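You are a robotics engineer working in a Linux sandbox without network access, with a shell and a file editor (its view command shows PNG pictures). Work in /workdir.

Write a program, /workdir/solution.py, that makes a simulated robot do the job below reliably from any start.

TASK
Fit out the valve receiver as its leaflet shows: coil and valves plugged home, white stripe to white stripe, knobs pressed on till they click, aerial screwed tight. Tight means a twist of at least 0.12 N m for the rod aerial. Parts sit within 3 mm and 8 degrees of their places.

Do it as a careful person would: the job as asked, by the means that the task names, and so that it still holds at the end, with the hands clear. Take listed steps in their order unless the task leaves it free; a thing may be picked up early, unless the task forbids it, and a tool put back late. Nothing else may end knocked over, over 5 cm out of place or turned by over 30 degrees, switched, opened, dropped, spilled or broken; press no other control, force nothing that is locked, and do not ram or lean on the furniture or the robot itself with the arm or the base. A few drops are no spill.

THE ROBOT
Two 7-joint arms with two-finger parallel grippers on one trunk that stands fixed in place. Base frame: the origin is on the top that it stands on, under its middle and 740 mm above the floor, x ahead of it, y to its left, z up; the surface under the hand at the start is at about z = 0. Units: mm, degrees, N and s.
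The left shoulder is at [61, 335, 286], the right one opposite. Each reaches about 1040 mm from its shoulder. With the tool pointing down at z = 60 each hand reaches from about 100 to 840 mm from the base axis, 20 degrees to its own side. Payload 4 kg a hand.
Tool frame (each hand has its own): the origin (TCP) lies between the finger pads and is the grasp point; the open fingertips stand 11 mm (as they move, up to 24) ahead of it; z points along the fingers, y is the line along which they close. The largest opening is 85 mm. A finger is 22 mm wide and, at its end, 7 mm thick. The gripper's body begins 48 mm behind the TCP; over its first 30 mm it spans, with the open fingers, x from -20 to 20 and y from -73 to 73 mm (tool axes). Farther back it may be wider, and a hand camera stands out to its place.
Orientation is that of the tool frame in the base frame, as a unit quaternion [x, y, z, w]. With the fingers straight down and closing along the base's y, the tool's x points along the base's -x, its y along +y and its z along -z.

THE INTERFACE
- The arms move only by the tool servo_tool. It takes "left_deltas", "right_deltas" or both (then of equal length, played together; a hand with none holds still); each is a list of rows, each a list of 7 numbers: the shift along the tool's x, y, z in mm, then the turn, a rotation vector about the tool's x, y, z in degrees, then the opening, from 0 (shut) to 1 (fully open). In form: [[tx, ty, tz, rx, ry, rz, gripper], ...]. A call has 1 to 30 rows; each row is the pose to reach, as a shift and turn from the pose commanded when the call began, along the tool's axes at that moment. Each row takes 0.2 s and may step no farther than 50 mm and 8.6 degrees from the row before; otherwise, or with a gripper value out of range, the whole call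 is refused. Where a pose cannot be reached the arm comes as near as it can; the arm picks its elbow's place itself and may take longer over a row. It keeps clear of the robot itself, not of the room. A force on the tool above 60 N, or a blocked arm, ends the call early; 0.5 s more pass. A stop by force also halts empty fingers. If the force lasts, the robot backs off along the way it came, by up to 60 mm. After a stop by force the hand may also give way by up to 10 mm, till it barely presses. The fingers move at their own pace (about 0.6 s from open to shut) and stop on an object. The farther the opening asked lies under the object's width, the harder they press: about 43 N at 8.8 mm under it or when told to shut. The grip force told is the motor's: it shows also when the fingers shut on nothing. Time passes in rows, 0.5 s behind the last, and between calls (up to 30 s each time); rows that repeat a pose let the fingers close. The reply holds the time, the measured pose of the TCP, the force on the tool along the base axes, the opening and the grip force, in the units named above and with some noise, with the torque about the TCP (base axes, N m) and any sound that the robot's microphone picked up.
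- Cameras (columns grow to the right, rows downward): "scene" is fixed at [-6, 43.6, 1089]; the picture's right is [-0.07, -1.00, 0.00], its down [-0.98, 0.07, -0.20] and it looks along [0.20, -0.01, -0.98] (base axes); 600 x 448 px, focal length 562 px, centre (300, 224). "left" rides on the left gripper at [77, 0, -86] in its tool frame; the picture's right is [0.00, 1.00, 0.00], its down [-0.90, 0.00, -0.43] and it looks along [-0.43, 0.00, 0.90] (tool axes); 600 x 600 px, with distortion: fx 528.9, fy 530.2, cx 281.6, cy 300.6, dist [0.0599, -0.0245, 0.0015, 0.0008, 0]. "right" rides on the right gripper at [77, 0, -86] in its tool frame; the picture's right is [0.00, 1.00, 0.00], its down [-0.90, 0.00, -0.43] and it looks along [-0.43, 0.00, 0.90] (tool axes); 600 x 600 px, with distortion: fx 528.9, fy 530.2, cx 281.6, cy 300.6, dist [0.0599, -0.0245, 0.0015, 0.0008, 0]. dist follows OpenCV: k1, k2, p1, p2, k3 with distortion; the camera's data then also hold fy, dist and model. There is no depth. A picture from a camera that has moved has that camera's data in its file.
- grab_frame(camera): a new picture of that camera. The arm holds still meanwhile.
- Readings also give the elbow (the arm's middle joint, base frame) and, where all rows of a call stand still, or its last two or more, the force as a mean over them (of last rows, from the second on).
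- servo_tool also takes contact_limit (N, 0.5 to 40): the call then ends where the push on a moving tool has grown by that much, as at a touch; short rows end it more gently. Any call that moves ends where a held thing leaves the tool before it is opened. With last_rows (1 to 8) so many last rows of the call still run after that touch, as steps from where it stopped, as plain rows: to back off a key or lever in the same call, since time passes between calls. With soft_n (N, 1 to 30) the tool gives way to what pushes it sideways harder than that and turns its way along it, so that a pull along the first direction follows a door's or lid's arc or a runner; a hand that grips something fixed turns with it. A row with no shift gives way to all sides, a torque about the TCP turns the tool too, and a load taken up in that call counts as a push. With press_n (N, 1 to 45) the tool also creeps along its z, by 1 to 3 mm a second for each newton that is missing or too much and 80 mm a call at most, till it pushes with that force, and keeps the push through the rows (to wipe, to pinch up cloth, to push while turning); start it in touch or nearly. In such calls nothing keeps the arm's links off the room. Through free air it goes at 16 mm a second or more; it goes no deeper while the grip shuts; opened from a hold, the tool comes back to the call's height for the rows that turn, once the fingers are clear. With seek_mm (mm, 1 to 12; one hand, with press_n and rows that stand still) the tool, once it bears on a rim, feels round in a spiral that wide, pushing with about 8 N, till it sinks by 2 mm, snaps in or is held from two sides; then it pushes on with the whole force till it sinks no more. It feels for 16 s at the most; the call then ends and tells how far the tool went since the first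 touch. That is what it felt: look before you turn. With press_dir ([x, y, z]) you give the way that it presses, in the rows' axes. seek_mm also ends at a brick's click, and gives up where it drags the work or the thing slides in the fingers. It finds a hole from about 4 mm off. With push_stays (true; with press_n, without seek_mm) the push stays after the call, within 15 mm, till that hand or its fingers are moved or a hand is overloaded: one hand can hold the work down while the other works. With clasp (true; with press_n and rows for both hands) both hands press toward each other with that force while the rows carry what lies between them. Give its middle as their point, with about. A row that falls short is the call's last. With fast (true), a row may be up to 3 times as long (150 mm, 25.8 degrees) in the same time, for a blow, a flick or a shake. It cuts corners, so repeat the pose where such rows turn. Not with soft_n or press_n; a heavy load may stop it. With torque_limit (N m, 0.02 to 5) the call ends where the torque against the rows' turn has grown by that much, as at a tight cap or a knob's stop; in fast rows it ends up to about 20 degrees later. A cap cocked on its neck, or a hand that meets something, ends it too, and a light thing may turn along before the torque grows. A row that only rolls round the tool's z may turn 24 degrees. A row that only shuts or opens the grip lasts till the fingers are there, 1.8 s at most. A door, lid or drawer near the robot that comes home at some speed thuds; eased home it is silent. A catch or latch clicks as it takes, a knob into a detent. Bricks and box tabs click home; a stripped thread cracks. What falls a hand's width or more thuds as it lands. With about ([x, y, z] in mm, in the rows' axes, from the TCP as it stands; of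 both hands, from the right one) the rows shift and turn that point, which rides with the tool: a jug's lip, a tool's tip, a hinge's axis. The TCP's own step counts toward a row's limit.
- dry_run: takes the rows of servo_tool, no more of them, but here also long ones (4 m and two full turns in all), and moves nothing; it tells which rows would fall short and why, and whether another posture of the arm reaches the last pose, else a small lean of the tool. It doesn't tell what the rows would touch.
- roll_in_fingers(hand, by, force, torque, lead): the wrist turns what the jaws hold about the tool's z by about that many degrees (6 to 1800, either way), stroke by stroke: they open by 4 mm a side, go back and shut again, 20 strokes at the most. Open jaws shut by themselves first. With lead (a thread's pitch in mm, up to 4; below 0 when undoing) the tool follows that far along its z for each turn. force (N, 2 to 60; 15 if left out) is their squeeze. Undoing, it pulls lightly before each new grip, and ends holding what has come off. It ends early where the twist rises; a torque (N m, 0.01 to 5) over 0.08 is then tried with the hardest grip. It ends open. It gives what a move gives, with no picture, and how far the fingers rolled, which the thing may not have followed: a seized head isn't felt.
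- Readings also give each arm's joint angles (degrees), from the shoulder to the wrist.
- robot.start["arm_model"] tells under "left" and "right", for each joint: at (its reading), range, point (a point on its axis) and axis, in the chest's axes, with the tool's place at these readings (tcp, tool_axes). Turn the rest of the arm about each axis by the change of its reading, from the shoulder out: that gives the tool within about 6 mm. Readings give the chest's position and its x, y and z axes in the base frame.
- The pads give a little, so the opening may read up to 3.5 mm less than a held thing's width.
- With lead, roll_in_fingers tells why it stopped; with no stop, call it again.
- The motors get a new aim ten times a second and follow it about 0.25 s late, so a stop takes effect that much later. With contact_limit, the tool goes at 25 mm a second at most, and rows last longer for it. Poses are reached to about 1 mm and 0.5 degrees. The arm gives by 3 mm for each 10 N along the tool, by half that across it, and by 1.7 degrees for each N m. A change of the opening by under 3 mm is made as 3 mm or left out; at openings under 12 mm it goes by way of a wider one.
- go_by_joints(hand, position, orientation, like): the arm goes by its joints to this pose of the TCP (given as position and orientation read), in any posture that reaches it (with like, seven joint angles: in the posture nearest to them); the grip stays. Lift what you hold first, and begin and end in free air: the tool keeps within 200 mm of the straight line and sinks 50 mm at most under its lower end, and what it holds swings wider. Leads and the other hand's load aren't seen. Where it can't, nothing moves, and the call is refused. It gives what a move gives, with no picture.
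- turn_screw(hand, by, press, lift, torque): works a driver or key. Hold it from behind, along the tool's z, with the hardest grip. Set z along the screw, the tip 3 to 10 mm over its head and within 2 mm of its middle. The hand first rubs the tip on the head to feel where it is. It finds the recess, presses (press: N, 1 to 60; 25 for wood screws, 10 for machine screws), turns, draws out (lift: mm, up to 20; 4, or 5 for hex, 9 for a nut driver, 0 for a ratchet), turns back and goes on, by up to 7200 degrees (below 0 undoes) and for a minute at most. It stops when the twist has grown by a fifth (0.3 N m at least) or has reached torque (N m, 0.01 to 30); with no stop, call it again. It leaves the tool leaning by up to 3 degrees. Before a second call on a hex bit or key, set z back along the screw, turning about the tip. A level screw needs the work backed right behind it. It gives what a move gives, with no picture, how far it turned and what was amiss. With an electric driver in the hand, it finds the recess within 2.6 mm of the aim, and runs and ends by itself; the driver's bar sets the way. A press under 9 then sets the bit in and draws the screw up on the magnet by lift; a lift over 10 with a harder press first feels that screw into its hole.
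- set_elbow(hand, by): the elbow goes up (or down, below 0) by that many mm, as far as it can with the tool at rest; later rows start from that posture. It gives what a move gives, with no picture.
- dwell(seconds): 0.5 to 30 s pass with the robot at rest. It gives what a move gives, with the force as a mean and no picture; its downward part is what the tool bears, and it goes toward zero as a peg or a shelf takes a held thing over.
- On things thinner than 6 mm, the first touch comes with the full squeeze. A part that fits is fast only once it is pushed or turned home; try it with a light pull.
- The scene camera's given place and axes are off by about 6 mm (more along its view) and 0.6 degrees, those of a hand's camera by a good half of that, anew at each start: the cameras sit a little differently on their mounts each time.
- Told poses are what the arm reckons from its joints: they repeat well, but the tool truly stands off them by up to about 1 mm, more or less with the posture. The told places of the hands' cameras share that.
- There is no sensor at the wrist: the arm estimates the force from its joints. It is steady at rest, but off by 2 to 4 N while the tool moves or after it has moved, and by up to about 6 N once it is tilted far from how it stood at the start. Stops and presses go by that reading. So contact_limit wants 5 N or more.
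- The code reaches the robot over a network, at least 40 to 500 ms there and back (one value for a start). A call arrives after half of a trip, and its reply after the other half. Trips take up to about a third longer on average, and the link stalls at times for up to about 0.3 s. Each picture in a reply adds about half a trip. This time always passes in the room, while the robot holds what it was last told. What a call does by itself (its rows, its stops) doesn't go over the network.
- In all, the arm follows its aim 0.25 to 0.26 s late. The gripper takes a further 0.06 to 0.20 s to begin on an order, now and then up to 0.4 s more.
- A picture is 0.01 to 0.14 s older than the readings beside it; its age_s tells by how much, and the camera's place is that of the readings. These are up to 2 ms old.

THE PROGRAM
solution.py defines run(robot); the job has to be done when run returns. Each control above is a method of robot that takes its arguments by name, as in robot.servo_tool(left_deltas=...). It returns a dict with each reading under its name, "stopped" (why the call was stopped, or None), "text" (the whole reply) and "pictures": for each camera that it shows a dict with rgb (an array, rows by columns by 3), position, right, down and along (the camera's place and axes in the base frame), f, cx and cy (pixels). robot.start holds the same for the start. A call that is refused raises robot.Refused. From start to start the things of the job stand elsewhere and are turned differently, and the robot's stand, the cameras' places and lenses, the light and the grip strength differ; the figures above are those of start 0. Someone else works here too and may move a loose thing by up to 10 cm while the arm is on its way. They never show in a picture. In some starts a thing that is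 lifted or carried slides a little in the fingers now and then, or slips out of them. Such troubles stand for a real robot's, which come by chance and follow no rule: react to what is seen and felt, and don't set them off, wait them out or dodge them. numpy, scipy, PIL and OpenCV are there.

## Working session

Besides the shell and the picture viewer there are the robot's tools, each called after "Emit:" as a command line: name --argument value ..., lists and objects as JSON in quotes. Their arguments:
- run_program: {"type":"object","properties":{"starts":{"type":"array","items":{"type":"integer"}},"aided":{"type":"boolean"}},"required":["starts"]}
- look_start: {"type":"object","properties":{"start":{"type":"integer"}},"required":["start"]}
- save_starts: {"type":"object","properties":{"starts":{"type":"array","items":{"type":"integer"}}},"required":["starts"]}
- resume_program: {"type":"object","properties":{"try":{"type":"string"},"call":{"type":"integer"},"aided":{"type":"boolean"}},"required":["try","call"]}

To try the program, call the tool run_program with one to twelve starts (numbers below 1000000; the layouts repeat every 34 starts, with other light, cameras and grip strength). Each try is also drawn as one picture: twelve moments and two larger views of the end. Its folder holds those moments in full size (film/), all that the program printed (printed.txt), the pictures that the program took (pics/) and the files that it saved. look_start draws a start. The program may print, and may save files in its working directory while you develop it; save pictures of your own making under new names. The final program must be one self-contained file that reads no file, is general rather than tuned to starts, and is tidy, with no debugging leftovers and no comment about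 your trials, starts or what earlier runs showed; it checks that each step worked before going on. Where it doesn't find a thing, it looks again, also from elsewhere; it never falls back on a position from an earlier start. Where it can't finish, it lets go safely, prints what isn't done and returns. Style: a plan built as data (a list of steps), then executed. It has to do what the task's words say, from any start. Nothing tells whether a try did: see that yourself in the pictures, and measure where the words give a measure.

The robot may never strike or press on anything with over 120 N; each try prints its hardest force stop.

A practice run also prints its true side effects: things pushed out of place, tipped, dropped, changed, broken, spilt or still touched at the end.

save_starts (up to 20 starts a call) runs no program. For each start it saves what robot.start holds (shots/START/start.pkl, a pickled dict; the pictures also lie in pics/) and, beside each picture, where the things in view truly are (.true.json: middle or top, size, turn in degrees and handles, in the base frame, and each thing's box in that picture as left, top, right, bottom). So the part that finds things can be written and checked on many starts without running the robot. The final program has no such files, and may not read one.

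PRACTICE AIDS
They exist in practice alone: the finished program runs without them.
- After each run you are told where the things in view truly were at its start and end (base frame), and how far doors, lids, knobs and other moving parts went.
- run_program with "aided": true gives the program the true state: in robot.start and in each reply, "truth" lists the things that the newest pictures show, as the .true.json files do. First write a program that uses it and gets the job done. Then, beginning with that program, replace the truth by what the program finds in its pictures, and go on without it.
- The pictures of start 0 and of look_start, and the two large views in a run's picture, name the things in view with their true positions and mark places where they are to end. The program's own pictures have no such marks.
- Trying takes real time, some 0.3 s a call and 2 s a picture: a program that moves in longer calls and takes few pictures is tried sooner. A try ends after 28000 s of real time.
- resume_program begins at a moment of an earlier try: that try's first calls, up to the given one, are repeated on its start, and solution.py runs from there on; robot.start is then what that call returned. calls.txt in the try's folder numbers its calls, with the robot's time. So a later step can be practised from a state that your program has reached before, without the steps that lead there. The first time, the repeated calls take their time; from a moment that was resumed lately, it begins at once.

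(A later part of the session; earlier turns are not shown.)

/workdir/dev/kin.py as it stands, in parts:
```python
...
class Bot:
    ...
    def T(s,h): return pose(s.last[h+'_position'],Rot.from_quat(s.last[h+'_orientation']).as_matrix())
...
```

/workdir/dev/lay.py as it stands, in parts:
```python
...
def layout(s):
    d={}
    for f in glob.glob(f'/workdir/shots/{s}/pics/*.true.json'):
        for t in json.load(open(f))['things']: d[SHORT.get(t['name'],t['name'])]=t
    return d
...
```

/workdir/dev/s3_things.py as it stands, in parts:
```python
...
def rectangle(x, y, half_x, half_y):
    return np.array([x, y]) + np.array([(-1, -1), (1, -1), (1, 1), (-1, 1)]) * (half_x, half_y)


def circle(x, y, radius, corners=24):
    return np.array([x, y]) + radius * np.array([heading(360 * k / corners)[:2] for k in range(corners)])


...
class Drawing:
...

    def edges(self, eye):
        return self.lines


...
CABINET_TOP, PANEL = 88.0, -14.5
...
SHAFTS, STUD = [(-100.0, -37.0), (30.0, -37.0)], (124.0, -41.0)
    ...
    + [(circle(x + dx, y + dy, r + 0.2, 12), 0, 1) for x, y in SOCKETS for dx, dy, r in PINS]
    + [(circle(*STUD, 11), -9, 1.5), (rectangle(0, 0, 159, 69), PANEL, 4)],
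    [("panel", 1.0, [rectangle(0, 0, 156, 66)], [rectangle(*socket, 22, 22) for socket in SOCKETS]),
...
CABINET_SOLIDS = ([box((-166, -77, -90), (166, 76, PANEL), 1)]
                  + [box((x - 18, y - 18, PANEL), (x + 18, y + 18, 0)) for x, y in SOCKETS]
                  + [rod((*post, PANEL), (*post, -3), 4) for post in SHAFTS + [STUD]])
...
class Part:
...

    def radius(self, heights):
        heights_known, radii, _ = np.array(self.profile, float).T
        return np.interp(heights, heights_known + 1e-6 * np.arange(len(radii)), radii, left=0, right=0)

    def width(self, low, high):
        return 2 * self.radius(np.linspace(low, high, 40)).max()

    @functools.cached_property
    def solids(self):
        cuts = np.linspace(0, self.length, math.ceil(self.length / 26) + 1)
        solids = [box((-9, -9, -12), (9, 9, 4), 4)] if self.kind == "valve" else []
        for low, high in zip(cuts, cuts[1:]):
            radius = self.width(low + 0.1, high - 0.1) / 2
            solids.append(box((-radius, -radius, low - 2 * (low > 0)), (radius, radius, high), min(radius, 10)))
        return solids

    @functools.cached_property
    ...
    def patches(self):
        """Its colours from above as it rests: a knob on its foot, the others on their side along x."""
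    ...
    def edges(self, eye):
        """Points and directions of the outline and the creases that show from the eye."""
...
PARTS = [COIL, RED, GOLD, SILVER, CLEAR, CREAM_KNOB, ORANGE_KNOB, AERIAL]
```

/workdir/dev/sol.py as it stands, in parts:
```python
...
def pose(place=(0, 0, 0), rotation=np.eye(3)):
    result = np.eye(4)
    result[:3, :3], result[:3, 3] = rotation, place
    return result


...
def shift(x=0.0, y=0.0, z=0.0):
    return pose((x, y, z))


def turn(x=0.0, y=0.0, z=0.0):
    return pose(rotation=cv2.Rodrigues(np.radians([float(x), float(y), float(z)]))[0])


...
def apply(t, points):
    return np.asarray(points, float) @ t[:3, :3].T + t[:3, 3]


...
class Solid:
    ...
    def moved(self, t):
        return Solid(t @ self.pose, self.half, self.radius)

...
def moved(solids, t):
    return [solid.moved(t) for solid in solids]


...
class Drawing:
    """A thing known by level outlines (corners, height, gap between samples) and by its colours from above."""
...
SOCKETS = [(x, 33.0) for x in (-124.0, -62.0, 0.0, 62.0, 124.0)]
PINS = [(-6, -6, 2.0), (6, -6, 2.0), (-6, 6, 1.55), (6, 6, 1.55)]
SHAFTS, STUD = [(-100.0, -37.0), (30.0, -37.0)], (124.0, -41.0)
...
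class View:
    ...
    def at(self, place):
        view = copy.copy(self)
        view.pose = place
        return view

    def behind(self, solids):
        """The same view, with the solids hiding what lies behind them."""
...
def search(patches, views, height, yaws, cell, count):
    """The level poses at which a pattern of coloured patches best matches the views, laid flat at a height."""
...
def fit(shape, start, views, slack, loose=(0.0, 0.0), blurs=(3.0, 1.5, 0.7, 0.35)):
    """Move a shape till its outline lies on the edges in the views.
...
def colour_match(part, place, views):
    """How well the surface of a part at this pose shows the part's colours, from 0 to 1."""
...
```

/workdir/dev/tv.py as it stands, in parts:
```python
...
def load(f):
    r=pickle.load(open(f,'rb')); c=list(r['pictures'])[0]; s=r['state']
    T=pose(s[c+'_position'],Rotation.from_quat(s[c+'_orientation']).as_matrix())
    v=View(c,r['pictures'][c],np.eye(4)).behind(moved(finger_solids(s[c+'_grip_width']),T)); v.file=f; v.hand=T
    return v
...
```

```bash
cd /workdir && cat dev/tv.py tmp/t5.py dev/lay.py dev/show.py dev/mk.py tmp/mont.py; cat dev/kin.py
```

```text
import sys,glob,pickle,time; sys.path.insert(0,'/workdir/dev'); sys.path.insert(0,'/workdir/tmp')
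from sol import *
from lay import layout
from mont import mont
np.set_printoptions(suppress=True,precision=2,linewidth=170)
def load(f):
    r=pickle.load(open(f,'rb')); c=list(r['pictures'])[0]; s=r['state']
    T=pose(s[c+'_position'],Rotation.from_quat(s[c+'_orientation']).as_matrix())
    v=View(c,r['pictures'][c],np.eye(4)).behind(moved(finger_solids(s[c+'_grip_width']),T)); v.file=f; v.hand=T
    return v
def draw(shape,T,v,size=300,half=75):
    L=v.at(inverse(T)@v.pose); P,D=shape.edges(L.pose[:3,3]); uv,ok=L.sees(P)
    m=np.array([[0,0,shape.middle]]); c=L.sees(m)[0][0]; h=half*v.focal[0]/np.linalg.norm(L.pose[:3,3]-m); s=size/2/h
    im=cv2.warpAffine(v.rgb[...,::-1].astype(np.uint8),np.array([[s,0,size/2-s*c[0]],[0,s,size/2-s*c[1]]]),(size,size),flags=cv2.INTER_CUBIC)
    for u,o in zip((uv-c)*s+size/2,ok): cv2.circle(im,(int(u[0]*8),int(u[1]*8)),4,(0,255,0) if o else (0,0,255),-1,cv2.LINE_AA,3)
    return im
if __name__=='__main__':
  out={}
  for s in range(12):
    d=layout(s); t0=time.time()
    V=[load(f) for f in sorted(glob.glob(f'/workdir/runs/016_start{s}/snap*sur.pkl'))]; K=[load(f) for f in sorted(glob.glob(f'/workdir/runs/016_start{s}/snap*cal.pkl'))]
    b=max((fit(BOARD,T@shift(z=-20),V,(8,8,0,0,0,2),(2,.3),(5,3,1.5,.7)) for T in search(BOARD.patches,V,20,range(-8,9,2),4,2)),key=lambda f:f.support)
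    cs=[fit(CABINET,T@shift(z=8)@turn(z=a),V,(6,6,2,1,1,3),(2,.3),(4,2,1,.5)) for T in search(CABINET.patches,V,80,range(0,360,4),4,2) for a in(0,180)]
    c=max(cs,key=lambda f:f.support); t1=time.time()
    c2=fit(CABINET,c.pose,V+K,(3,3,2,1,1,1),(2.5,.4),(2,1,.5,.3,.3))
    yaw=lambda T:math.degrees(math.atan2(T[1,0],T[0,0]))
    print(s,'board',(b.pose[:2,3]-d['board']['centre'][:2]).round(1),round(yaw(b.pose)-90-d['board']['yaw'],1),round(b.support,2),'cab',np.array([f.support for f in cs]),'->',round(c2.support,2),(c2.pose[:3,3]-d['cab']['centre']-[0,0,39]).round(1),round(wrap(yaw(c2.pose)-d['cab']['yaw']),1),round(angle_between(c2.pose[:3,2],UP),1),*[np.r_[m[:3,3],rotation_vector(m)] for m in c2.mounts.values()],round(t1-t0,1),round(time.time()-t1,1))
    out[s]=(b.pose,c2.pose,c2.mounts)
  pickle.dump(out,open('/workdir/tmp/cal16.pkl','wb'))
import sys; sys.path.insert(0,'dev')
from tv import *
cal=pickle.load(open('tmp/cal16.pkl','rb')); out={}
yaw=lambda T:math.degrees(math.atan2(T[1,0],T[0,0]))
for s in range(12):
    B,C,M=cal[s]; d=layout(s); t0=time.time()
    V=[load(f) for f in sorted(glob.glob(f'/workdir/runs/016_start{s}/snap*.pkl'))]
    C0=shift(*C[:2,3],88)@turn(z=yaw(C)); M={}; sup=[]
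    for cam in('left','right'):
        own=[v for v in V if v.camera==cam]
        fs=[(fit(CABINET,C0,[v.at(v.pose@shift(z=dz)) for v in own],(3,3,1.5,1,1,1),(3,.4),(5,3,2,1,.5)),dz) for dz in(-8,0,8)]
        f,dz=max(fs,key=lambda f:f[0].support); M[cam]=shift(z=dz)@f.mounts[cam]; sup+=[q[0].support for q in fs]
        T=f.pose
    f=fit(CABINET,T,[v.at(v.pose@M[v.camera]) for v in V],(3,3,1.5,1,1,1),(3,.4),(2,1,.5,.3))
    M={c:M[c]@f.mounts[c] for c in M}; C=f.pose
    print(s,np.array(sup),round(f.support,2),(C[:3,3]-d['cab']['centre']-[0,0,39]).round(1),round(wrap(yaw(C)-d['cab']['yaw']),1),np.degrees(C[2,:2]),d['cab']['tilt'],*[np.r_[m[:3,3],rotation_vector(m)].round(1) for m in M.values()],round(time.time()-t0,1))
    out[s]=(B,C,M)
pickle.dump(out,open('tmp/cal16b.pkl','wb'))
import json,glob,numpy as np,pickle
SHORT={'receiver cabinet':'cab','green coil':'coil','red valve':'red','gold valve':'gold','silver valve':'silver','clear valve':'clear','small cream knob':'cream','large orange knob':'orange','rod aerial':'aerial','valve receiver leaflet':'leaf','beige work board':'board'}
def layout(s):
    d={}
    for f in glob.glob(f'/workdir/shots/{s}/pics/*.true.json'):
        for t in json.load(open(f))['things']: d[SHORT.get(t['name'],t['name'])]=t
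    return d
if __name__=='__main__':
    for s in range(34):
        d=layout(s); o=f'{s:2d} '
        for k in ['cab','aerial','coil','red','gold','silver','clear','cream','orange']:
            t=d.get(k)
            if not t: o+=f'{k}:?  '; continue
            c=t['centre']; o+=f"{k[:3]}({c[0]:.0f},{c[1]:.0f}"+(f",{c[2]:.0f}|{t['yaw']:.0f},{t['tilt']}" if k not in('aerial','cream','orange') else '')+') '
        print(o)
import sys,glob,pickle,cv2,os
sys.path.insert(0,'/workdir/tmp')
from mont import mont
def show(files,cols=4,out='/workdir/tmp/a.png',scale=0.75):
    ims=[]
    for f in files:
        if f.endswith('.png'): im=cv2.imread(f)
        else:
            r=pickle.load(open(f,'rb')); im=list(r['pictures'].values())[0]['rgb'][...,::-1].copy()
        im=cv2.resize(im,None,fx=scale,fy=scale,interpolation=cv2.INTER_AREA)
        cv2.putText(im,os.path.basename(f)[:22],(3,14),0,0.5,(0,255,255),1); ims.append(im)
    mont(ims,cols,out)
if __name__=='__main__': show(sys.argv[3:],int(sys.argv[1]),scale=float(sys.argv[2]))
import glob
src=''.join(open(f).read() for f in sorted(glob.glob('/workdir/dev/s[0-9]_*.py')))
open('/workdir/dev/sol.py','w').write(src)
import cv2,sys,numpy as np
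def mont(ims,cols,out):
    h=max(i.shape[0] for i in ims); w=max(i.shape[1] for i in ims)
    rows=(len(ims)+cols-1)//cols
    M=np.zeros((rows*h,cols*w,3),np.uint8)
    for k,i in enumerate(ims):
        M[k//cols*h:k//cols*h+i.shape[0],k%cols*w:k%cols*w+i.shape[1]]=i
    cv2.imwrite(out,M)
if __name__=='__main__':
    out=sys.argv[1]; cols=int(sys.argv[2])
    mont([cv2.imread(f) for f in sys.argv[3:]],cols,out)
import math, pickle, time
import numpy as np, cv2
from scipy.spatial.transform import Rotation as Rot

def unit(v):
    v=np.asarray(v,float); return v/np.linalg.norm(v)
def axes(z,x):
    z=unit(z); x=np.asarray(x,float); x=unit(x-z*(x@z)); return np.column_stack([x,np.cross(z,x),z])
def pose(p=(0,0,0),R=np.eye(3)):
    T=np.eye(4); T[:3,:3]=R; T[:3,3]=p; return T
def shift(x=0,y=0,z=0): return pose((x,y,z))
def turn(x=0,y=0,z=0): return pose(R=cv2.Rodrigues(np.radians([x,y,z]).astype(float))[0])
def inv(T): return pose(-T[:3,:3].T@T[:3,3],T[:3,:3].T)
def rotvec(R): return Rot.from_matrix(R[:3,:3]).as_rotvec(degrees=True)
def down(p,yaw=0.):
    a=math.radians(yaw); return pose(p,axes([0,0,-1],[math.cos(a),math.sin(a),0]))
CAM=pose([77.,0,-86],axes([-0.43,0,0.903],[0,1,0]))
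class Chain:
    def __init__(s,m,chest):
        s.at=np.array(m['at']); s.lim=np.array(m['range']); s.pt=np.array(m['point'])+chest
        s.ax=np.array([unit(a) for a in m['axis']])
        s.T0=pose(np.array(m['tcp'])+chest,Rot.from_matrix(np.array(m['tool_axes']).T).as_matrix())
    def fk(s,q):
        R=np.eye(3); t=np.zeros(3); P=[];A=[]
        for p,a,d in zip(s.pt,s.ax,np.radians(q-s.at)):
            P.append(R@p+t); A.append(R@a)
            r=cv2.Rodrigues(a*d)[0]
            t=t+R@(p-r@p); R=R@r
        return pose(t,R)@s.T0,np.array(P),np.array(A)
    def ik(s,T,q,free=(0,1,3,4,5,6),n=40):
        q=np.array(q,float); free=list(free)
        for _ in range(n):
            F,P,A=s.fk(q)
            e=np.r_[(T[:3,3]-F[:3,3])/300,np.radians(rotvec(T[:3,:3]@F[:3,:3].T))]
            if np.abs(e).max()<1e-4: return q
            J=np.vstack([np.cross(A,F[:3,3]-P).T/300,A.T])[:,free]
            d=J.T@np.linalg.solve(J@J.T+1e-4*np.eye(6),e)
            q[free]+=np.degrees(d*min(1,0.4/np.abs(d).max()))
        return None
    def solve(s,T,j3=0):
        w=(T@[0,0,-310,1])[:3]-s.pt[1]
        q=np.array([math.degrees(math.atan2(w[1],w[0]))*s.ax[0][2],20,j3,100,0,60,0.])
        F=s.fk(q)[0]
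        q[6]=0
        best=None
        for j7 in (0,120,-120):
            q[6]=j7; r=s.ik(T,q)
            if r is not None:
                r=(r+180)%360-180
                return r
class Bot:
    def __init__(s,robot):
        s.r=robot; s.last=robot.start; s.n=0
        s.model=robot.start.get('arm_model') or {'left': {'at': [3.54, 12.06, -22.97, 86.71, 4.73, 82.16, 153.28], 'range': [[-175.0, 175.0], [-126.0, 126.0], [-175.0, 175.0], [2.0, 145.0], [-175.0, 175.0], [-117.0, 117.0], [-175.0, 175.0]], 'point': [[60.0, 330.0, -128.3], [60.3, 335.4, 0.0], [104.6, 339.0, 205.8], [145.7, 330.6, 412.0], [327.4, 232.1, 384.2], [421.0, 184.8, 369.8], [421.0, 184.6, 202.4]], 'axis': [[0.0, 0.0, -1.0], [0.0618, 0.9981, 0.0], [0.2085, -0.0129, 0.9779], [0.4378, 0.8954, -0.0815], [0.8851, -0.4451, -0.136], [0.4493, 0.8934, 0.0001], [0.0005, -0.0001, -1.0]], 'slides': [False, False, False, False, False, False, False], 'tcp': [421.1, 184.6, 60.3], 'tool_axes': [[-1.0, -0.0003, -0.0005], [-0.0003, 1.0, -0.0001], [0.0005, -0.0001, -1.0]]}, 'right': {'at': [-7.34, 18.15, -44.35, 83.11, 12.6, 83.86, 143.11], 'range': [[-175.0, 175.0], [-126.0, 126.0], [-175.0, 175.0], [2.0, 145.0], [-175.0, 175.0], [-117.0, 117.0], [-175.0, 175.0]], 'point': [[60.0, -330.0, -128.3], [59.3, -335.3, 0.0], [123.5, -350.0, 199.9], [184.9, -353.3, 401.2], [347.0, -223.8, 380.3], [431.0, -160.4, 368.9], [430.8, -160.1, 201.5]], 'axis': [[0.0, 0.0, 1.0], [0.1278, 0.9918, 0.0], [-0.309, 0.0398, -0.9502], [-0.5674, 0.7941, 0.2178], [-0.7948, -0.5973, 0.1072], [-0.6007, 0.7995, 0.0009], [0.0007, -0.0006, 1.0]], 'slides': [False, False, False, False, False, False, False], 'tcp': [430.7, -160.0, 59.4], 'tool_axes': [[-1.0, -0.0005, 0.0007], [-0.0005, 1.0, 0.0006], [-0.0007, 0.0006, -1.0]]}}
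        if 'left_position' not in s.last: s.last=robot.dwell(seconds=0.5)
        s.ch={h:Chain(s.model[h],np.array(s.last['chest position'])) for h in('left','right')}
        s.grip={h:min(1,s.last[h+'_grip_width']/85) for h in('left','right')}
    def T(s,h): return pose(s.last[h+'_position'],Rot.from_quat(s.last[h+'_orientation']).as_matrix())
    def q(s,h): return np.array(s.last[h+'_joint angles'])
    def rep(s,h,T,tag):
        E=inv(T)@s.T(h)
        print(tag,h,np.round(T[:3,3],1),'err',np.round(E[:3,3],1),np.round(rotvec(E),1),'J',s.last[h+'_joint angles'],'F',s.last[h+'_force'],'w',s.last[h+'_grip_width'],s.last[h+'_gripper_force'],'t',s.last['t'],s.last['stopped'] or '')
    def go(s,h,T,j3=0):
        q=s.ch[h].solve(T,j3)
        print('plan',None if q is None else np.round(q,1))
        if q is None: return
        try:
            s.last=s.r.go_by_joints(hand=h,position=[float(v) for v in T[:3,3]],orientation=[float(v) for v in Rot.from_matrix(T[:3,:3]).as_quat()],like=[float(v) for v in q])
        except s.r.Refused as e:
            print('REFUSED',e); return
        s.rep(h,T,'go'); return s.last
    def rows(s,h,T,g,step=45,ang=8):
        D=inv(s.T(h))@T; d=D[:3,3]; w=rotvec(D)
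        n=max(1,math.ceil(np.linalg.norm(d)/step),math.ceil(np.linalg.norm(w)/ang))
        return [[float(v) for v in (*(d*k/n),*(w*k/n),g)] for k in range(1,n+1)]
    def move(s,h,T,g=None,step=45,ang=8,hold=0,**kw):
        if g is None: g=s.grip[h]
        rows=s.rows(h,T,g,step,ang); rows+=[rows[-1]]*hold
        s.last=s.r.servo_tool(**{h+'_deltas':rows},**kw); s.grip[h]=g
        s.rep(h,T,'mv'); return s.last
    def raw(s,h,rows,**kw):
        s.last=s.r.servo_tool(**{h+'_deltas':[[float(v) for v in r] for r in rows]},**kw); s.grip[h]=rows[-1][6]
        s.rep(h,s.T(h),'raw'); s.extra(); return s.last
    def extra(s):
        print('   |',[l for l in s.last['text'].split('\n') if not l.startswith(('left_','right_','chest','t:'))])
    def jaw(s,h,w): return s.raw(h,[[0,0,0,0,0,0,w/85]])
    def snap(s,c,tag=''):
        r=s.r.grab_frame(camera=c); r["state"]={k:v for k,v in s.last.items() if k not in ("pictures","text")}
        pickle.dump(r,open(f'snap{s.n:02d}_{c}_{tag}.pkl','wb')); s.n+=1
        return r
```

```bash
cd /workdir && cat dev/e11.py; ls runs; ls runs/016_start0 runs/007_start4 runs/004_start4; cat tmp/t6.py
```

```text
def look(t,d,dist,up):
    d=unit(d); Cm=pose(np.array(t)-d*dist,axes(d,np.cross(-np.array(up),d))); return Cm@inv(CAM)
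def run(robot):
    b=Bot(robot); b.rep=lambda *a:None
    b.go('left',down([400,330,300],0))
    b.go('right',look([0,0,150],[-0.8,1,-0.5],480,[0,0,-1])); b.snap('right')
    b.go('right',look([0,0,300],[-0.5,1,-0.15],480,[0,0,-1])); b.snap('right')
    b.go('left',look([0,0,250],[-0.5,-1,-0.2],480,[0,0,-1])); b.snap('left')
    b.go('left',down([400,100,250],0)); b.jaw('left',30)
    b.go('right',look([420,100,320],[0,1,0],330,[0,0,-1])); b.snap('right')
    b.go('left',down([400,100,250],-90)); b.snap('right')
    b.jaw('left',60); b.snap('right')
002_start1
004_start4
005_start4
006_start4
007_start4
008_start4
009_start4
010_start4
011_start4
012_start4
013_start4
014_start4
015_start4
016_start0
016_start1
016_start10
016_start11
016_start2
016_start3
016_start4
016_start5
016_start6
016_start7
016_start8
016_start9
017_start4
runs/004_start4:
calls.txt
film
film.png
pics
printed.txt
snap00_right_leaf.pkl
snap01_right_leaf.pkl
snap02_right_leaf.pkl
snap03_right_leaf.pkl
snap04_right_leaf.pkl
snap05_right_cab.pkl
snap06_right_cab.pkl
snap07_right_cab.pkl
snap08_right_cab.pkl
snap09_right_gree.pkl
snap10_right_gold.pkl
snap11_right_larg.pkl
snap12_right_rod .pkl
snap13_left_silv.pkl
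snap14_left_clea.pkl
snap15_left_smal.pkl
snap16_left_red .pkl
solution.py

runs/007_start4:
calls.txt
film
film.png
pics
printed.txt
snap00_left_pre.pkl
snap01_left_at.pkl
snap02_left_held.pkl
snap03_left_lift.pkl
snap04_left_hand.pkl
snap05_right_pre.pkl
snap06_left_pre.pkl
snap07_right_at.pkl
snap08_left_at.pkl
snap09_scene_at.pkl
snap10_right_held.pkl
snap11_right_held.pkl
snap12_left_held.pkl
snap13_left_insp.pkl
snap14_left_insp.pkl
snap15_right_own.pkl
snap16_left_insp.pkl
snap17_right_own.pkl
snap18_left_insp.pkl
snap19_right_own.pkl
snap20_left_insp.pkl
snap21_right_own.pkl
solution.py

runs/016_start0:
calls.txt
film
film.png
pics
printed.txt
snap00_right_sur.pkl
snap01_left_sur.pkl
snap02_right_cal.pkl
snap03_right_cal.pkl
snap04_right_cal.pkl
snap05_right_sur.pkl
snap06_left_sur.pkl
snap07_left_cal.pkl
snap08_left_cal.pkl
snap09_left_cal.pkl
solution.py
import sys,warnings; sys.path.insert(0,'dev'); warnings.simplefilter('ignore')
from tv import *
cal=pickle.load(open('tmp/cal16b.pkl','rb'))
yaw=lambda T:math.degrees(math.atan2(T[1,0],T[0,0]))
D=Drawing([(rectangle(*socket, 18, 18), 0, 2) for socket in SOCKETS]+ [(circle(x + dx, y + dy, r + 0.2, 12), 0, 1) for x, y in SOCKETS for dx, dy, r in PINS],[])
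A=[]
for s in (1,4,5,6,7,9,10,11):
    B,C,M=cal[s]
    V=[load(f) for f in sorted(glob.glob(f'/workdir/runs/016_start{s}/snap*cal.pkl'))]; V=[v.at(v.pose@M[v.camera]) for v in V]
    f=fit(D,shift(*C[:3,3])@turn(z=yaw(C)),V,(3,3,1.5,0,0,1),(1,.2),(2,1,.5,.3))
    for v in f.views:
        g=fit(D,f.pose,[v],(1,1,1,0,0,.2),blurs=(.7,.3)); A.append(v.at(inverse(g.pose)@v.pose))
def ortho(z,x0,x1,y0,y1,k):
    X,Y=np.meshgrid(np.arange(x0,x1,1/k),np.arange(y1,y0,-1/k)); o=[]
    for v in A:
        uv,ok=v.sees(np.dstack([X,Y,0*X+z])); im=sample(v.rgb,uv); im[~ok]=np.nan; o.append(im.astype(np.float16))
    return np.array(o)
for name,bx in(('ticks',(-5,65,-70,0)),('ticks2',(-130,-70,-65,-10)),('front',(-50,10,-80,-62)),('back',(-100,100,60,80)),('disc',(110,140,-55,-26)),('left',(-170,-150,-50,10)),('right',(150,170,-20,10))):
    sc=[]; Z=np.arange(-20,-5,.5)
    for z in Z:
        m=np.nanmean(ortho(z,*bx,1.5).astype(np.float32),0); sc.append(np.nanmean(np.gradient(m,axis=0)**2+np.gradient(m,axis=1)**2))
    print(name,Z[np.argmax(sc)])
o=ortho(-14.5,-175,175,-85,85,4); m=np.zeros(o.shape[1:],np.float32)
for i in range(0,len(m),40): m[i:i+40]=np.nanmedian(o[:,i:i+40].astype(np.float32),0)
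m=np.nan_to_num(m); rg=np.log((m[...,0]+8)/(m[...,2]+8))
for nm,l,c in(('front',rg[560:,500:700].mean(1),lambda i:85-(i+560)/4),('back',rg[:110,300:1100].mean(1),lambda i:85-i/4),('left',rg[300:540,:110].mean(0),lambda i:-175+i/4),('right',rg[300:420,1290:].mean(0),lambda i:-175+(i+1290)/4)):
    g=np.gradient(l); print(nm,c(g.argmax()),c(g.argmin()))
for (x,y),rr in zip(SHAFTS,((15,25),(24,36))):
    a=np.radians(np.arange(0,360,.5)); r=np.arange(*rr,.25)[:,None]
    P=cv2.remap(m[...,1],((x+r*np.cos(a)+175)*4).astype(np.float32),((85-y-r*np.sin(a))*4).astype(np.float32),1)
    pr=P.mean(0); pk=[i for i in range(720) if pr[i]==max(pr[np.arange(i-10,i+11)%720]) and pr[i]>np.median(pr)+10]
    print(np.array(pk)/2); q=P[:,pk].mean(1); print(r[q>(q.max()+q.min())/2][[0,-1]].ravel())
cv2.imwrite('tmp/a.png',m[...,::-1].astype(np.uint8))
```

```bash
cd /workdir && python - <<'E'
import re
s=open('dev/s3_things.py').read()
s=s.replace("""    + [(circle(*STUD, 11), -9, 1.5), (rectangle(0, 0, 159, 69), PANEL, 4)],""",
"""    + [(circle(*STUD, 11), -9, 1.5), (rectangle(0, -1.3, 158.6, 68.7), PANEL, 4)],""")
open('dev/s3_things.py','w').write(s)
s=open('tmp/t5.py').read()
s=s.replace("for dz in(-8,0,8)]","for dz in(0,)]")
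open('tmp/t5.py','w').write(s)
E
python dev/mk.py && python tmp/t5.py
```

```text
0 [0.8  0.85] 0.74 [-0.8 -1.1  1.2] -0.3 [-1.01  0.28] 1 [-2.1 -0.3  4.9  0.5  0.6 -0.2] [ 0.5  1.8  9.3 -0.4 -0.1  0.1] 0.9
1 [0.87 0.87] 0.84 [-1.   0.4  0.2] 0.0 [-0.03  0.41] 0 [ 2.5  0.9 -0.7  0.1  0.1  0. ] [ 0.7 -1.9 10.2 -0.3  0.  -0.1] 0.9
2 [0.84 0.79] 0.77 [-0.3  1.   1.1] -0.6 [1.17 0.06] 1 [-0.9 -0.9  3.5  0.1  0.1  0.1] [ 0.1 -2.5  7.   0.1  0.1  0.2] 0.8
3 [0.81 0.8 ] 0.79 [-0.5  1.6  1.4] 0.4 [ 1.29 -0.16] 1 [-0.2  1.7 -2.5 -0.3  0.4  0.1] [-0.5 -1.9  1.7 -0.3  0.3 -0.2] 0.8
4 [0.84 0.91] 0.85 [ 0.8 -0.6  0. ] -0.6 [0.13 0.38] 0 [ 0.7 -1.9 -1.  -0.1 -0.4  0.4] [ 2.1  0.  -1.1 -0.1 -0.1  0.1] 0.8
5 [0.89 0.88] 0.87 [ 1.   0.1 -1. ] -0.5 [-0.    0.39] 0 [ 2.5  2.   4.7 -0.3 -0.2 -0.1] [-0.5 -2.7  6.6 -0.   0.4 -0.4] 0.8
6 [0.76 0.87] 0.68 [ 0.7  0.2 -0.5] 0.3 [0.12 0.33] 0 [ 0.4  2.4  7.5 -0.3  0.   0.1] [0.5 3.8 0.3 0.3 0.1 0.2] 0.8
7 [0.87 0.88] 0.8 [-1.   0.5  0.5] 0.3 [0.05 0.5 ] 0 [ 1.   0.8 -4.5 -0.2  0.2 -0. ] [-1.9 -0.6  4.5  0.4  0.1  0.1] 0.8
8 [0.75 0.82] 0.77 [-0.5 -0.7  0.8] 0.0 [-0.87  0.57] 1 [-0.  -1.8  4.1 -0.2 -0.1 -0.1] [-0.5  1.6 -2.2 -0.1  0.2 -0.2] 0.8
9 [0.82 0.87] 0.79 [-1.5  0.2 -0.8] -0.3 [-0.02  0.62] 0 [ 0.2 -3.5  4.2 -0.1  0.2 -0. ] [ 1.8  3.5  3.1  0.2 -0.   0.6] 0.8
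10 [0.84 0.87] 0.85 [-1.  -0.3 -0.6] -0.3 [0.11 0.49] 0 [-0.1  1.1  3.3  0.2 -0.3  0.1] [ 0.2 -2.4  7.7 -0.2  0.  -0. ] 0.9
11 [0.83 0.83] 0.8 [0.7 0.1 1.2] -0.5 [0.18 0.39] 0 [ 0.8  0.9 -1.6  0.3 -0.3 -0.1] [ 6.7 -2.1 -6.2 -0.   0.1 -0.3] 0.9
```

```bash
cd /workdir && cat > tmp/t7.py <<'E'
import sys; sys.path.insert(0,'dev')
from tv import *
cal=pickle.load(open('tmp/cal16b.pkl','rb'))
yaw=lambda T:math.degrees(math.atan2(T[1,0],T[0,0]))
base=[(rectangle(*socket, 18, 18), 0, 2) for socket in SOCKETS]+[(rectangle(x, y - 14, 2, 4), 0, 1) for x, y in SOCKETS]+[(circle(x + dx, y + dy, r + 0.2, 12), 0, 1) for x, y in SOCKETS for dx, dy, r in PINS]
def ticks(z): return [(apply(shift(*sh)@turn(z=a),np.c_[rectangle(r,0,2,.5),np.zeros(4)])[:,:2],z,2) for sh,r in zip(SHAFTS,(18.5,27.5)) for a in range(-45,226,15)]
VV={s:[load(f) for f in sorted(glob.glob(f'/workdir/runs/016_start{s}/snap*cal.pkl'))] for s in (1,4,5,6,7,9,10,11)}
def test(name,ol):
    D=Drawing(ol,[]); R=[]
    for s,V in VV.items():
        B,C,M=cal[s]
        f=fit(D,C,[v.at(v.pose@M[v.camera]) for v in V],(3,3,3,2,2,1),(3,.4),(2,1,.5,.3))
        R.append(np.r_[f.support,np.degrees(f.pose[2,:2]),f.pose[2,3]])
    print(name,np.mean(R,0),np.std(R,0))
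test('sockets',base)
for z in(-10,-9,-8): test(f'disc{z}',base+[(circle(*STUD, 11), z, 1.5)])
for z in(-15.5,-14.5,-13.5): test(f'ticks{z}',base+ticks(z))
for z in(-15.5,-14.5,-13.5,-12.5): test(f'panel{z}',base+[(rectangle(0, -1.3, 158.6, 68.7), z, 4)])
E
python tmp/t7.py
```

```text
sockets [ 0.84  0.03 -0.04 88.34] [0.06 0.07 0.12 1.32]
disc-10 [ 0.84  0.04 -0.51 88.48] [0.07 0.07 0.09 1.37]
disc-9 [ 0.84  0.03  0.01 88.29] [0.07 0.07 0.11 1.39]
disc-8 [ 0.84  0.01  0.53 88.11] [0.07 0.07 0.13 1.4 ]
ticks-15.5 [ 0.83  0.01 -0.41 88.5 ] [0.06 0.07 0.06 1.52]
ticks-14.5 [ 0.84  0.03  0.12 88.31] [0.07 0.07 0.07 1.55]
ticks-13.5 [ 0.83  0.04  0.67 88.09] [0.06 0.07 0.08 1.55]
panel-15.5 [ 0.8   0.02  0.33 88.18] [0.06 0.07 0.12 1.42]
panel-14.5 [ 0.81  0.03  0.5  88.09] [0.06 0.07 0.1  1.55]
panel-13.5 [ 0.79  0.04  0.49 88.1 ] [0.05 0.07 0.44 1.35]
panel-12.5 [ 0.78  0.03  0.86 87.98] [0.06 0.07 0.76 1.31]
```

```bash
cd /workdir && sed -i '/^test(/d;/^for z in/d' tmp/t7.py && cat >> tmp/t7.py <<'E'
b2=base+[(circle(*STUD, 11), -9, 1.5)]+ticks(-14.7)
test('none',b2)
for z,y,h in((-14.7,-1.3,68.7),(-16,-1.3,68.7),(-17,-1.3,68.7),(-18,-1.3,68.7),(-14.7,-1.6,68.4),(-14.7,-1,69),(-14.7,-1,68.4),(-16,-1,69),(-14.7,-.5,69.5)): test(f'panel{z,y,h}',b2+[(rectangle(0, y, 158.6, h), z, 4)])
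E
python tmp/t7.py
```

```text
none [ 0.83  0.02  0.02 88.34] [0.07 0.07 0.07 1.61]
panel(-14.7, -1.3, 68.7) [ 0.8   0.03  0.26 88.19] [0.06 0.07 0.12 1.75]
panel(-16, -1.3, 68.7) [ 0.79  0.02  0.17 88.33] [0.06 0.07 0.09 1.69]
panel(-17, -1.3, 68.7) [ 0.77  0.01 -0.02 88.36] [0.06 0.08 0.14 1.61]
panel(-18, -1.3, 68.7) [ 0.75  0.01 -0.33 88.43] [0.06 0.07 0.13 1.63]
panel(-14.7, -1.6, 68.4) [ 0.79  0.02  0.41 88.25] [0.06 0.07 0.13 1.69]
panel(-14.7, -1, 69) [ 0.81  0.03  0.08 88.13] [0.06 0.07 0.12 1.78]
panel(-14.7, -1, 68.4) [ 0.81  0.02  0.04 88.31] [0.06 0.07 0.1  1.7 ]
panel(-16, -1, 69) [ 0.82  0.02  0.03 88.3 ] [0.07 0.07 0.07 1.8 ]
panel(-14.7, -0.5, 69.5) [ 0.77  0.02  0.21 88.19] [0.06 0.08 0.12 1.54]
```

```bash
cd /workdir && python - <<'E'
s=open('dev/s3_things.py').read()
s=s.replace("""    + [(circle(*STUD, 11), -9, 1.5), (rectangle(0, -1.3, 158.6, 68.7), PANEL, 4)],""",
"""    + [(rectangle(radius, 0, 2, 0.5) @ turn(z=angle)[:2, :2].T + shaft, PANEL, 3)
       for shaft, radius in zip(SHAFTS, (18.5, 27.5)) for angle in range(-45, 226, 15)]
    + [(circle(*STUD, 11), -9, 1.5), (rectangle(0, -1, 158.6, 69), -16, 4)],""")
open('dev/s3_things.py','w').write(s)
E
grep -n "18.5, 27.5" dev/s3_things.py; python dev/mk.py && python tmp/t5.py | cut -c1-150; python - <<'E'
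import sys; sys.path.insert(0,'/workdir/dev')
from lay import layout
d=layout(1)
for k in('coil','red','clear','cream','orange','aerial'): print(d[k])
E
python dev/lay.py
```

```text
85:       for shaft, radius in zip(SHAFTS, (18.5, 27.5)) for angle in range(-45, 226, 15)]
0 [0.81 0.87] 0.75 [-0.8 -1.1  1.4] -0.3 [-1.    0.03] 1 [-2.1 -0.2  4.9  0.5  0.6 -0.2] [ 0.6  1.8  9.3 -0.4 -0.2  0. ] 1.0
1 [0.87 0.87] 0.84 [-1.   0.4  0.6] -0.0 [-0.    0.06] 0 [ 2.5  1.1 -0.9  0.1  0.1  0. ] [ 0.7 -1.6 10.  -0.3  0.  -0. ] 1.0
2 [0.82 0.77] 0.77 [-0.3  1.   1.9] -0.6 [ 1.12 -0.23] 1 [-0.9 -0.2  2.9  0.2  0.1  0.1] [ 0.2 -1.8  6.4  0.2  0.1  0.2] 0.9
3 [0.8 0.8] 0.78 [-0.5  1.6  2. ] 0.4 [ 1.23 -0.48] 1 [-0.2  2.2 -2.9 -0.2  0.4  0.1] [ 0.  -1.4  1.5 -0.2  0.2 -0.2] 0.9
4 [0.85 0.91] 0.85 [ 0.8 -0.6  1.2] -0.5 [0.09 0.01] 0 [ 0.7 -0.7 -1.8  0.1 -0.4  0.3] [ 2.2  1.2 -1.8  0.  -0.1  0.1] 0.9
5 [0.9  0.89] 0.89 [1.  0.1 0.2] -0.4 [-0.07  0.01] 0 [ 2.5  3.   3.8 -0.1 -0.2 -0.1] [-0.5 -1.6  5.7  0.1  0.3 -0.4] 0.9
6 [0.78 0.89] 0.68 [0.7 0.2 0.3] 0.2 [0.02 0.01] 0 [ 0.3  3.6  6.7 -0.1  0.1  0.2] [ 0.4  4.4 -0.2  0.4  0.1  0.2] 0.9
7 [0.87 0.88] 0.8 [-1.   0.4  1. ] 0.3 [0.07 0.11] 0 [ 1.   1.1 -4.7 -0.1  0.2 -0. ] [-2.  -0.4  4.3  0.4  0.2  0.1] 0.9
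8 [0.76 0.82] 0.77 [-0.4 -0.6  1.6] -0.0 [-0.85  0.42] 1 [ 0.  -1.   3.5 -0.1 -0.1 -0.1] [-0.4  2.3 -2.7 -0.1  0.2 -0.2] 0.9
9 [0.84 0.88] 0.8 [-1.5  0.2 -0.1] -0.3 [-0.08  0.2 ] 0 [ 0.2 -3.   3.8 -0.   0.2 -0. ] [ 1.9  4.   2.7  0.3 -0.   0.5] 0.9
10 [0.86 0.88] 0.86 [-1.  -0.3  0.2] -0.3 [0.03 0.11] 0 [-0.1  1.9  2.8  0.3 -0.3  0.2] [ 0.2 -1.9  7.2 -0.1  0.  -0. ] 0.9
11 [0.85 0.84] 0.82 [0.7 0.1 2.2] -0.5 [0.17 0.01] 0 [ 0.9  1.9 -2.4  0.5 -0.3 -0.1] [ 6.8 -1.3 -6.8  0.1  0.  -0.4] 0.9
{'name': 'green coil', 'centre': [378.0, -382.0, 22.0], 'size': [36.0, 36.0, 85.0], 'yaw': -165.0, 'tilt': 96, 'foot_top_z': [-1.0, 45.0]}
{'name': 'red valve', 'centre': [153.0, -45.0, 24.0], 'size': [30.0, 30.0, 96.0], 'yaw': 12.0, 'tilt': 90, 'foot_top_z': [6.0, 43.0]}
{'name': 'clear valve', 'centre': [378.0, 309.0, 28.0], 'size': [42.0, 42.0, 114.0], 'yaw': -73.0, 'tilt': 85, 'foot_top_z': [-2.0, 57.0], 'box': [224, -16, 291, 159]}
{'name': 'small cream knob', 'centre': [433.0, 201.0, 19.0], 'size': [28.0, 28.0, 20.0], 'yaw': 28.0, 'tilt': 0, 'foot_top_z': [9.0, 29.0], 'box': [98, 131, 140, 172]}
{'name': 'large orange knob', 'centre': [425.0, -280.0, 19.0], 'size': [46.0, 46.0, 20.0], 'yaw': -3.0, 'tilt': 0, 'foot_top_z': [9.0, 29.0]}
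{'name': 'rod aerial', 'centre': [231.0, -231.0, 88.0], 'size': [24.0, 24.0, 125.0], 'yaw': 90.0, 'tilt': 0, 'foot_top_z': [25.0, 150.0]}
 0 cab(239,-116,46|170,1) aer(231,-281) coi(420,-230,25|116,88) red(202,335,24|-22,90) gol(321,-365,24|-178,90) sil(374,271,26|-101,87) cle(295,285,28|54,85) cre(454,221) ora(413,-357) 
 1 cab(294,42,49|88,0) aer(231,-231) coi(378,-382,22|-165,96) red(153,-45,24|12,90) gol(323,-307,24|32,90) sil(275,366,26|-157,87) cle(378,309,28|-73,85) cre(433,201) ora(425,-280) 
 2 cab(273,-54,46|3,1) aer(281,-331) coi(315,-384,25|-85,87) red(230,121,24|60,90) gol(386,-424,24|-170,90) sil(397,268,26|112,87) cle(500,91,27|-61,85) cre(295,232) ora(506,-361) 
 3 cab(266,64,46|13,1) aer(281,-231) coi(507,-241,25|-22,87) red(193,272,24|-23,90) gol(445,-314,24|-114,90) sil(484,96,26|109,87) cle(447,356,28|70,85) cre(371,315) ora(474,-94) 
 4 cab(328,-68,49|-93,0) aer(224,-307) coi(442,-110,25|3,87) red(206,26,24|-160,90) gol(230,-374,24|89,90) sil(455,211,26|45,87) cle(331,300,26|28,81) cre(416,266) ora(393,-395) 
 5 cab(234,-64,49|-95,0) aer(231,-281) coi(250,-344,25|-103,87) red(193,283,24|125,90) gol(434,-314,24|129,90) sil(435,20,26|-97,87) cle(376,286,28|73,85) cre(277,281) ora(341,-349) 
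 6 cab(283,-45,49|-87,0) aer(281,-331) coi(495,-163,25|-62,87) red(197,156,24|-115,91) gol(500,-347,24|-37,90) sil(395,64,26|21,87) cle(519,187,28|17,85) cre(482,237) ora(298,-443) 
 7 cab(285,49,49|97,0) aer(281,-231) coi(451,-276,25|128,87) red(198,329,24|10,90) gol(479,-106,24|55,90) sil(468,302,26|-55,87) cle(398,208,28|-110,85) cre(491,212) ora(395,-333) 
 8 cab(306,18,46|-168,1) aer(281,-331) coi(555,-350,22|-96,96) red(243,238,24|-127,90) gol(486,-277,24|25,90) sil(482,-146,26|-63,87) cle(495,156,28|20,85) cre(318,292) ora(324,-439) 
 9 cab(360,-87,49|93,0) aer(281,-331) coi(303,-443,25|-176,87) red(208,5,24|145,90) gol(356,-331,61|-90,0) sil(491,208,26|15,87) cle(361,159,70|-90,0) cre(390,261) ora(385,-380) 
10 cab(296,-108,49|134,0) aer(281,-381) coi(407,-288,25|-23,87) red(205,168,24|21,90) gol(420,-472,24|25,90) sil(472,166,26|-127,87) cle(404,192,28|143,85) cre(339,239) ora(296,-507) 
11 cab(316,29,49|-69,0) aer(281,-231) coi(470,-274,25|81,87) red(216,305,24|-151,90) gol(349,-396,20|-127,82) sil(413,327,26|-115,87) cle(439,375,28|-83,85) cre(511,274) ora(317,-294) 
12 cab(230,-80,49|-121,0) aer(236,-338) coi(420,-380,25|109,87) red(147,192,24|164,91) gol(435,-299,24|-123,90) sil(313,238,26|140,87) cle(433,108,28|-56,85) cre(298,274) ora(311,-459) 
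13 cab(289,-41,49|-4,0) aer(231,-281) coi(442,-295,25|2,88) red(195,163,24|-113,90) gol(350,-326,24|95,90) sil(307,163,26|-68,87) cle(260,288,28|-2,85) cre(277,333) ora(236,-414) 
14 cab(320,-49,49|-90,0) aer(281,-331) coi(421,-431,25|-141,87) red(193,52,24|174,90) gol(480,-62,24|67,90) sil(381,208,26|117,87) cle(289,247,28|-94,85) cre(375,284) ora(288,-386) 
15 cab(283,-87,46|-12,1) aer(278,-332) coi(362,-468,24|-45,100) red(218,275,24|159,91) gol(286,-431,24|46,90) sil(418,286,25|-29,88) cle(418,209,28|-66,85) cre(303,285) ora(484,-394) 
16 cab(332,-51,49|77,0) aer(281,-331) coi(489,-323,25|44,87) red(184,-124,23|-146,105) gol(476,-61,24|80,90) sil(500,229,26|4,87) cle(296,289,26|168,81) cre(420,281) ora(426,-418) 
17 cab(321,14,49|-90,0) aer(231,-231) coi(417,-124,25|-176,87) red(139,58,24|70,90) gol(440,26,24|15,90) sil(437,314,26|22,87) cle(390,403,25|47,76) cre(440,155) ora(322,-330) 
18 cab(315,-63,46|-4,1) aer(281,-281) coi(499,-247,25|11,87) red(195,105,24|46,90) gol(384,-429,21|176,101) sil(406,319,26|-137,87) cle(501,227,28|-137,85) cre(345,337) ora(413,-368) 
19 cab(362,-103,49|-90,0) aer(270,-347) coi(312,-404,25|-92,87) red(219,-3,24|-61,90) gol(482,-357,24|-18,90) sil(387,261,26|-82,87) cle(353,142,70|-90,0) cre(475,37) ora(471,-152) 
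20 cab(351,-83,49|-92,0) aer(254,-326) coi(390,-407,25|7,88) red(205,-62,24|119,90) gol(260,-385,24|-110,90) sil(413,266,26|2,87) cle(348,162,70|-92,0) cre(400,213) ora(352,-418) 
21 cab(305,-81,49|-89,0) aer(219,-328) coi(369,-382,25|-81,87) red(160,-111,24|16,90) gol(260,-440,24|-24,91) sil(419,125,26|-51,87) cle(420,-33,28|5,85) cre(427,214) ora(359,-490) 
22 cab(264,-26,46|-5,1) aer(231,-281) coi(443,-228,25|13,88) red(43,142,15|161,90) gol(447,-304,24|131,90) sil(452,242,26|-156,87) cle(356,321,28|-82,85) cre(236,293) ora(250,-401) 
23 cab(235,-137,46|5,1) aer(231,-281) coi(273,-332,25|-83,87) red(207,48,24|158,90) gol(380,-365,24|-115,90) sil(376,267,26|101,87) cle(441,291,28|-142,85) cre(424,82) ora(265,-439) 
24 cab(287,-89,49|111,0) aer(281,-331) coi(346,-443,25|177,87) red(203,235,24|93,90) gol(488,-131,24|-69,90) sil(483,93,26|156,87) cle(349,390,19|-119,85) cre(521,171) ora(441,-378) 
25 cab(278,4,46|4,1) aer(281,-281) coi(492,-322,25|-36,87) red(246,143,24|38,90) gol(486,-203,24|-179,90) sil(414,290,26|178,87) cle(296,292,28|-28,85) cre(484,122) ora(337,-360) 
26 cab(298,-101,49|-26,0) aer(281,-331) coi(446,-527,16|176,87) red(259,285,24|-4,90) gol(311,-392,24|128,90) sil(495,199,26|13,87) cle(290,219,28|124,85) cre(429,268) ora(320,-462) 
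27 cab(293,-42,49|89,0) aer(224,-331) coi(345,-450,25|179,87) red(150,25,24|-48,91) gol(429,-304,24|-165,90) sil(417,-72,26|25,87) cle(442,219,28|-159,85) cre(323,226) ora(318,-385) 
28 cab(371,14,49|-90,0) aer(281,-231) coi(480,-274,25|74,87) red(215,-48,24|-149,90) gol(404,-274,57|-31,0) sil(379,516,17|59,87) cle(488,193,28|5,85) cre(413,372) ora(361,-311) 
29 cab(415,-4,49|-95,0) aer(270,-249) coi(286,-389,24|-172,99) red(225,57,24|-138,90) gol(409,-344,24|14,90) sil(474,327,26|-128,87) cle(393,182,28|-96,85) cre(363,316) ora(476,-313) 
30 cab(317,-173,49|15,0) aer(271,-328) coi(299,-415,25|173,87) red(258,267,24|-18,90) gol(485,-375,24|116,90) sil(283,244,26|153,87) cle(423,252,28|137,85) cre(463,12) ora(419,-440) 
31 cab(262,-39,49|159,0) aer(231,-331) coi(273,-393,25|143,87) red(149,219,24|-74,90) gol(387,-413,24|-126,90) sil(341,218,26|-78,87) cle(270,112,28|-114,85) cre(396,273) ora(326,-448) 
32 cab(317,-45,49|43,0) aer(281,-331) coi(424,-481,21|-52,77) red(209,250,24|-169,90) gol(429,-389,24|66,90) sil(426,303,22|59,104) cle(364,285,26|41,81) cre(476,231) ora(307,-451) 
33 cab(387,-123,49|87,0) aer(264,-385) coi(373,-592,16|117,87) red(222,225,24|65,91) gol(440,-453,24|-72,90) sil(436,170,26|68,87) cle(404,220,28|-82,85) cre(250,157) ora(488,-378) 
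```

```bash
cd /workdir && python - <<'E'
s=open('dev/s3_things.py').read()
old=s[s.index("    @functools.cached_property\n    def patches(self):"):s.index("    def edges(self, eye):\n        \"\"\"Points and directions of the outline")]
new='''    def patches(self, upright):
        """Its colours from above, as it stands on its foot or lies along x."""
        def shape(low, high, grown):
            if upright:
                return circle(0, 0, self.width(low, high) / 2 + grown)
            heights = np.linspace(low + 0.1, high - 0.1, 16)
            side = np.c_[np.linspace(low - grown, high + grown, 16) - self.middle, self.radius(heights) + grown]
            return np.vstack([side, side[::-1] * (1, -1)])

        bands = self.bands[-1:] if upright else self.bands
        return ([(colour, 1 / len(bands), [shape(low, high, -2)], []) for low, high, colour in bands]
                + [(bands[-1][2], -0.5, [shape(0, self.length, 12)], [shape(0, self.length, 4)]),
                   ("edge", 0.5, [shape(0, self.length, 1.5)], [shape(0, self.length, -1.5)])])

'''
s=s.replace(old,new)
open('dev/s3_things.py','w').write(s)
E
python dev/mk.py; cat > tmp/t8.py <<'E'
import sys; sys.path.insert(0,'dev')
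from tv import *
cal=pickle.load(open('tmp/cal16b.pkl','rb'))
KEY=dict(zip(PARTS,'coil red gold silver clear cream orange aerial'.split()))
def guesses(part,views,floor):
    out=[]
    if part.kind!='knob':
        out+=[T@turn(y=90)@shift(z=-part.middle) for T in search(part.patches(False),views,floor+part.width(0,part.length)/2,range(0,360,12),2.5,4)]
    top=part.bands[-1][1]
    out+=[T@shift(z=-top) for T in search(part.patches(True),views,floor+top+(14 if part.kind!='knob' else 0),[0],2.5,4)]
    return out
def centre(part,T): return apply(T,(0,0,(part.length-12*(part.kind=='valve'))/2))
ims=[]
for s in range(12):
    B,C,M=cal[s]; d=layout(s)
    V=[load(f) for f in sorted(glob.glob(f'/workdir/runs/016_start{s}/snap*sur.pkl'))]; V=[v.at(v.pose@M[v.camera]).behind(moved(CABINET_SOLIDS[:1],C)) for v in V]
    o=f'{s:2d}'; t0=time.time()
    for part in PARTS:
        G=guesses(part,V,9); R=[]
        for g in G:
            up=g[2,2]>.9
            f=fit(part,g,V,(4,4,4,2,2,0) if up else (5,4,4,8,6,0),blurs=(3,1.5,.8))
            R.append((f.support*colour_match(part,f.pose,V),f.support,f.pose))
        R.sort(key=lambda r:-r[0]); tr=np.array(d[KEY[part]]['centre'])
        e=[np.linalg.norm(centre(part,r[2])-tr) for r in R]
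        wrong=max([r[0] for r,x in zip(R,e) if x>25],default=0)
        o+=f' {KEY[part][:3]} {R[0][0]:.2f}/{wrong:.2f} e{e[0]:.0f}'+('!' if e[0]>8 else ' ')
    print(o,round(time.time()-t0,1))
E
python tmp/t8.py
```

```text
 0 coi 0.34/0.18 e1  red 0.41/0.06 e3  gol 0.59/0.18 e1  sil 0.24/0.24 e357! cle 0.15/0.15 e529! cre 0.37/0.09 e1  ora 0.38/0.00 e1  aer 0.45/0.28 e1  7.9
 1 coi 0.30/0.18 e1  red 0.45/0.08 e1  gol 0.52/0.06 e0  sil 0.46/0.25 e7  cle 0.38/0.12 e2  cre 0.44/0.14 e0  ora 0.34/0.00 e1  aer 0.49/0.22 e1  7.8
 2 coi 0.29/0.14 e1  red 0.26/0.13 e1  gol 0.35/0.13 e1  sil 0.20/0.20 e408! cle 0.31/0.13 e2  cre 0.34/0.09 e1  ora 0.24/0.00 e1  aer 0.41/0.22 e1  7.7
 3 coi 0.21/0.12 e4  red 0.33/0.06 e3  gol 0.44/0.06 e2  sil 0.21/0.16 e1  cle 0.27/0.11 e2  cre 0.38/0.14 e2  ora 0.15/0.02 e2  aer 0.41/0.23 e3  7.7
 4 coi 0.30/0.13 e1  red 0.37/0.06 e5  gol 0.22/0.06 e2  sil 0.33/0.22 e0  cle 0.26/0.12 e1  cre 0.42/0.22 e1  ora 0.40/0.00 e2  aer 0.40/0.19 e2  7.6
 5 coi 0.33/0.11 e1  red 0.36/0.08 e1  gol 0.42/0.05 e1  sil 0.45/0.25 e1  cle 0.40/0.12 e1  cre 0.39/0.15 e1  ora 0.28/0.00 e5  aer 0.46/0.27 e5  7.7
 6 coi 0.32/0.15 e0  red 0.18/0.06 e3  gol 0.48/0.09 e1  sil 0.31/0.21 e1  cle 0.11/0.11 e359! cre 0.38/0.15 e1  ora 0.28/0.00 e4  aer 0.46/0.29 e1  7.6
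 7 coi 0.29/0.12 e2  red 0.44/0.11 e2  gol 0.54/0.12 e1  sil 0.41/0.22 e3  cle 0.11/0.11 e249! cre 0.44/0.13 e2  ora 0.38/0.00 e1  aer 0.48/0.22 e1  7.8
 8 coi 0.24/0.07 e2  red 0.13/0.05 e7  gol 0.36/0.04 e1  sil 0.31/0.14 e0  cle 0.23/0.12 e3  cre 0.32/0.11 e1  ora 0.28/0.05 e1  aer 0.32/0.19 e1  7.8
 9 coi 0.28/0.15 e2  red 0.38/0.09 e2  gol 0.05/0.05 e392! sil 0.30/0.24 e1  cle 0.12/0.12 e392! cre 0.44/0.11 e0  ora 0.38/0.00 e1  aer 0.43/0.20 e2  7.8
10 coi 0.29/0.15 e1  red 0.48/0.10 e1  gol 0.53/0.08 e1  sil 0.33/0.23 e1  cle 0.35/0.12 e1  cre 0.36/0.13 e1  ora 0.40/0.00 e3  aer 0.37/0.20 e1  7.7
11 coi 0.35/0.15 e5  red 0.44/0.11 e1  gol 0.38/0.07 e3  sil 0.28/0.22 e5  cle 0.27/0.12 e5  cre 0.49/0.14 e3  ora 0.42/0.00 e4  aer 0.43/0.34 e5  7.8
```

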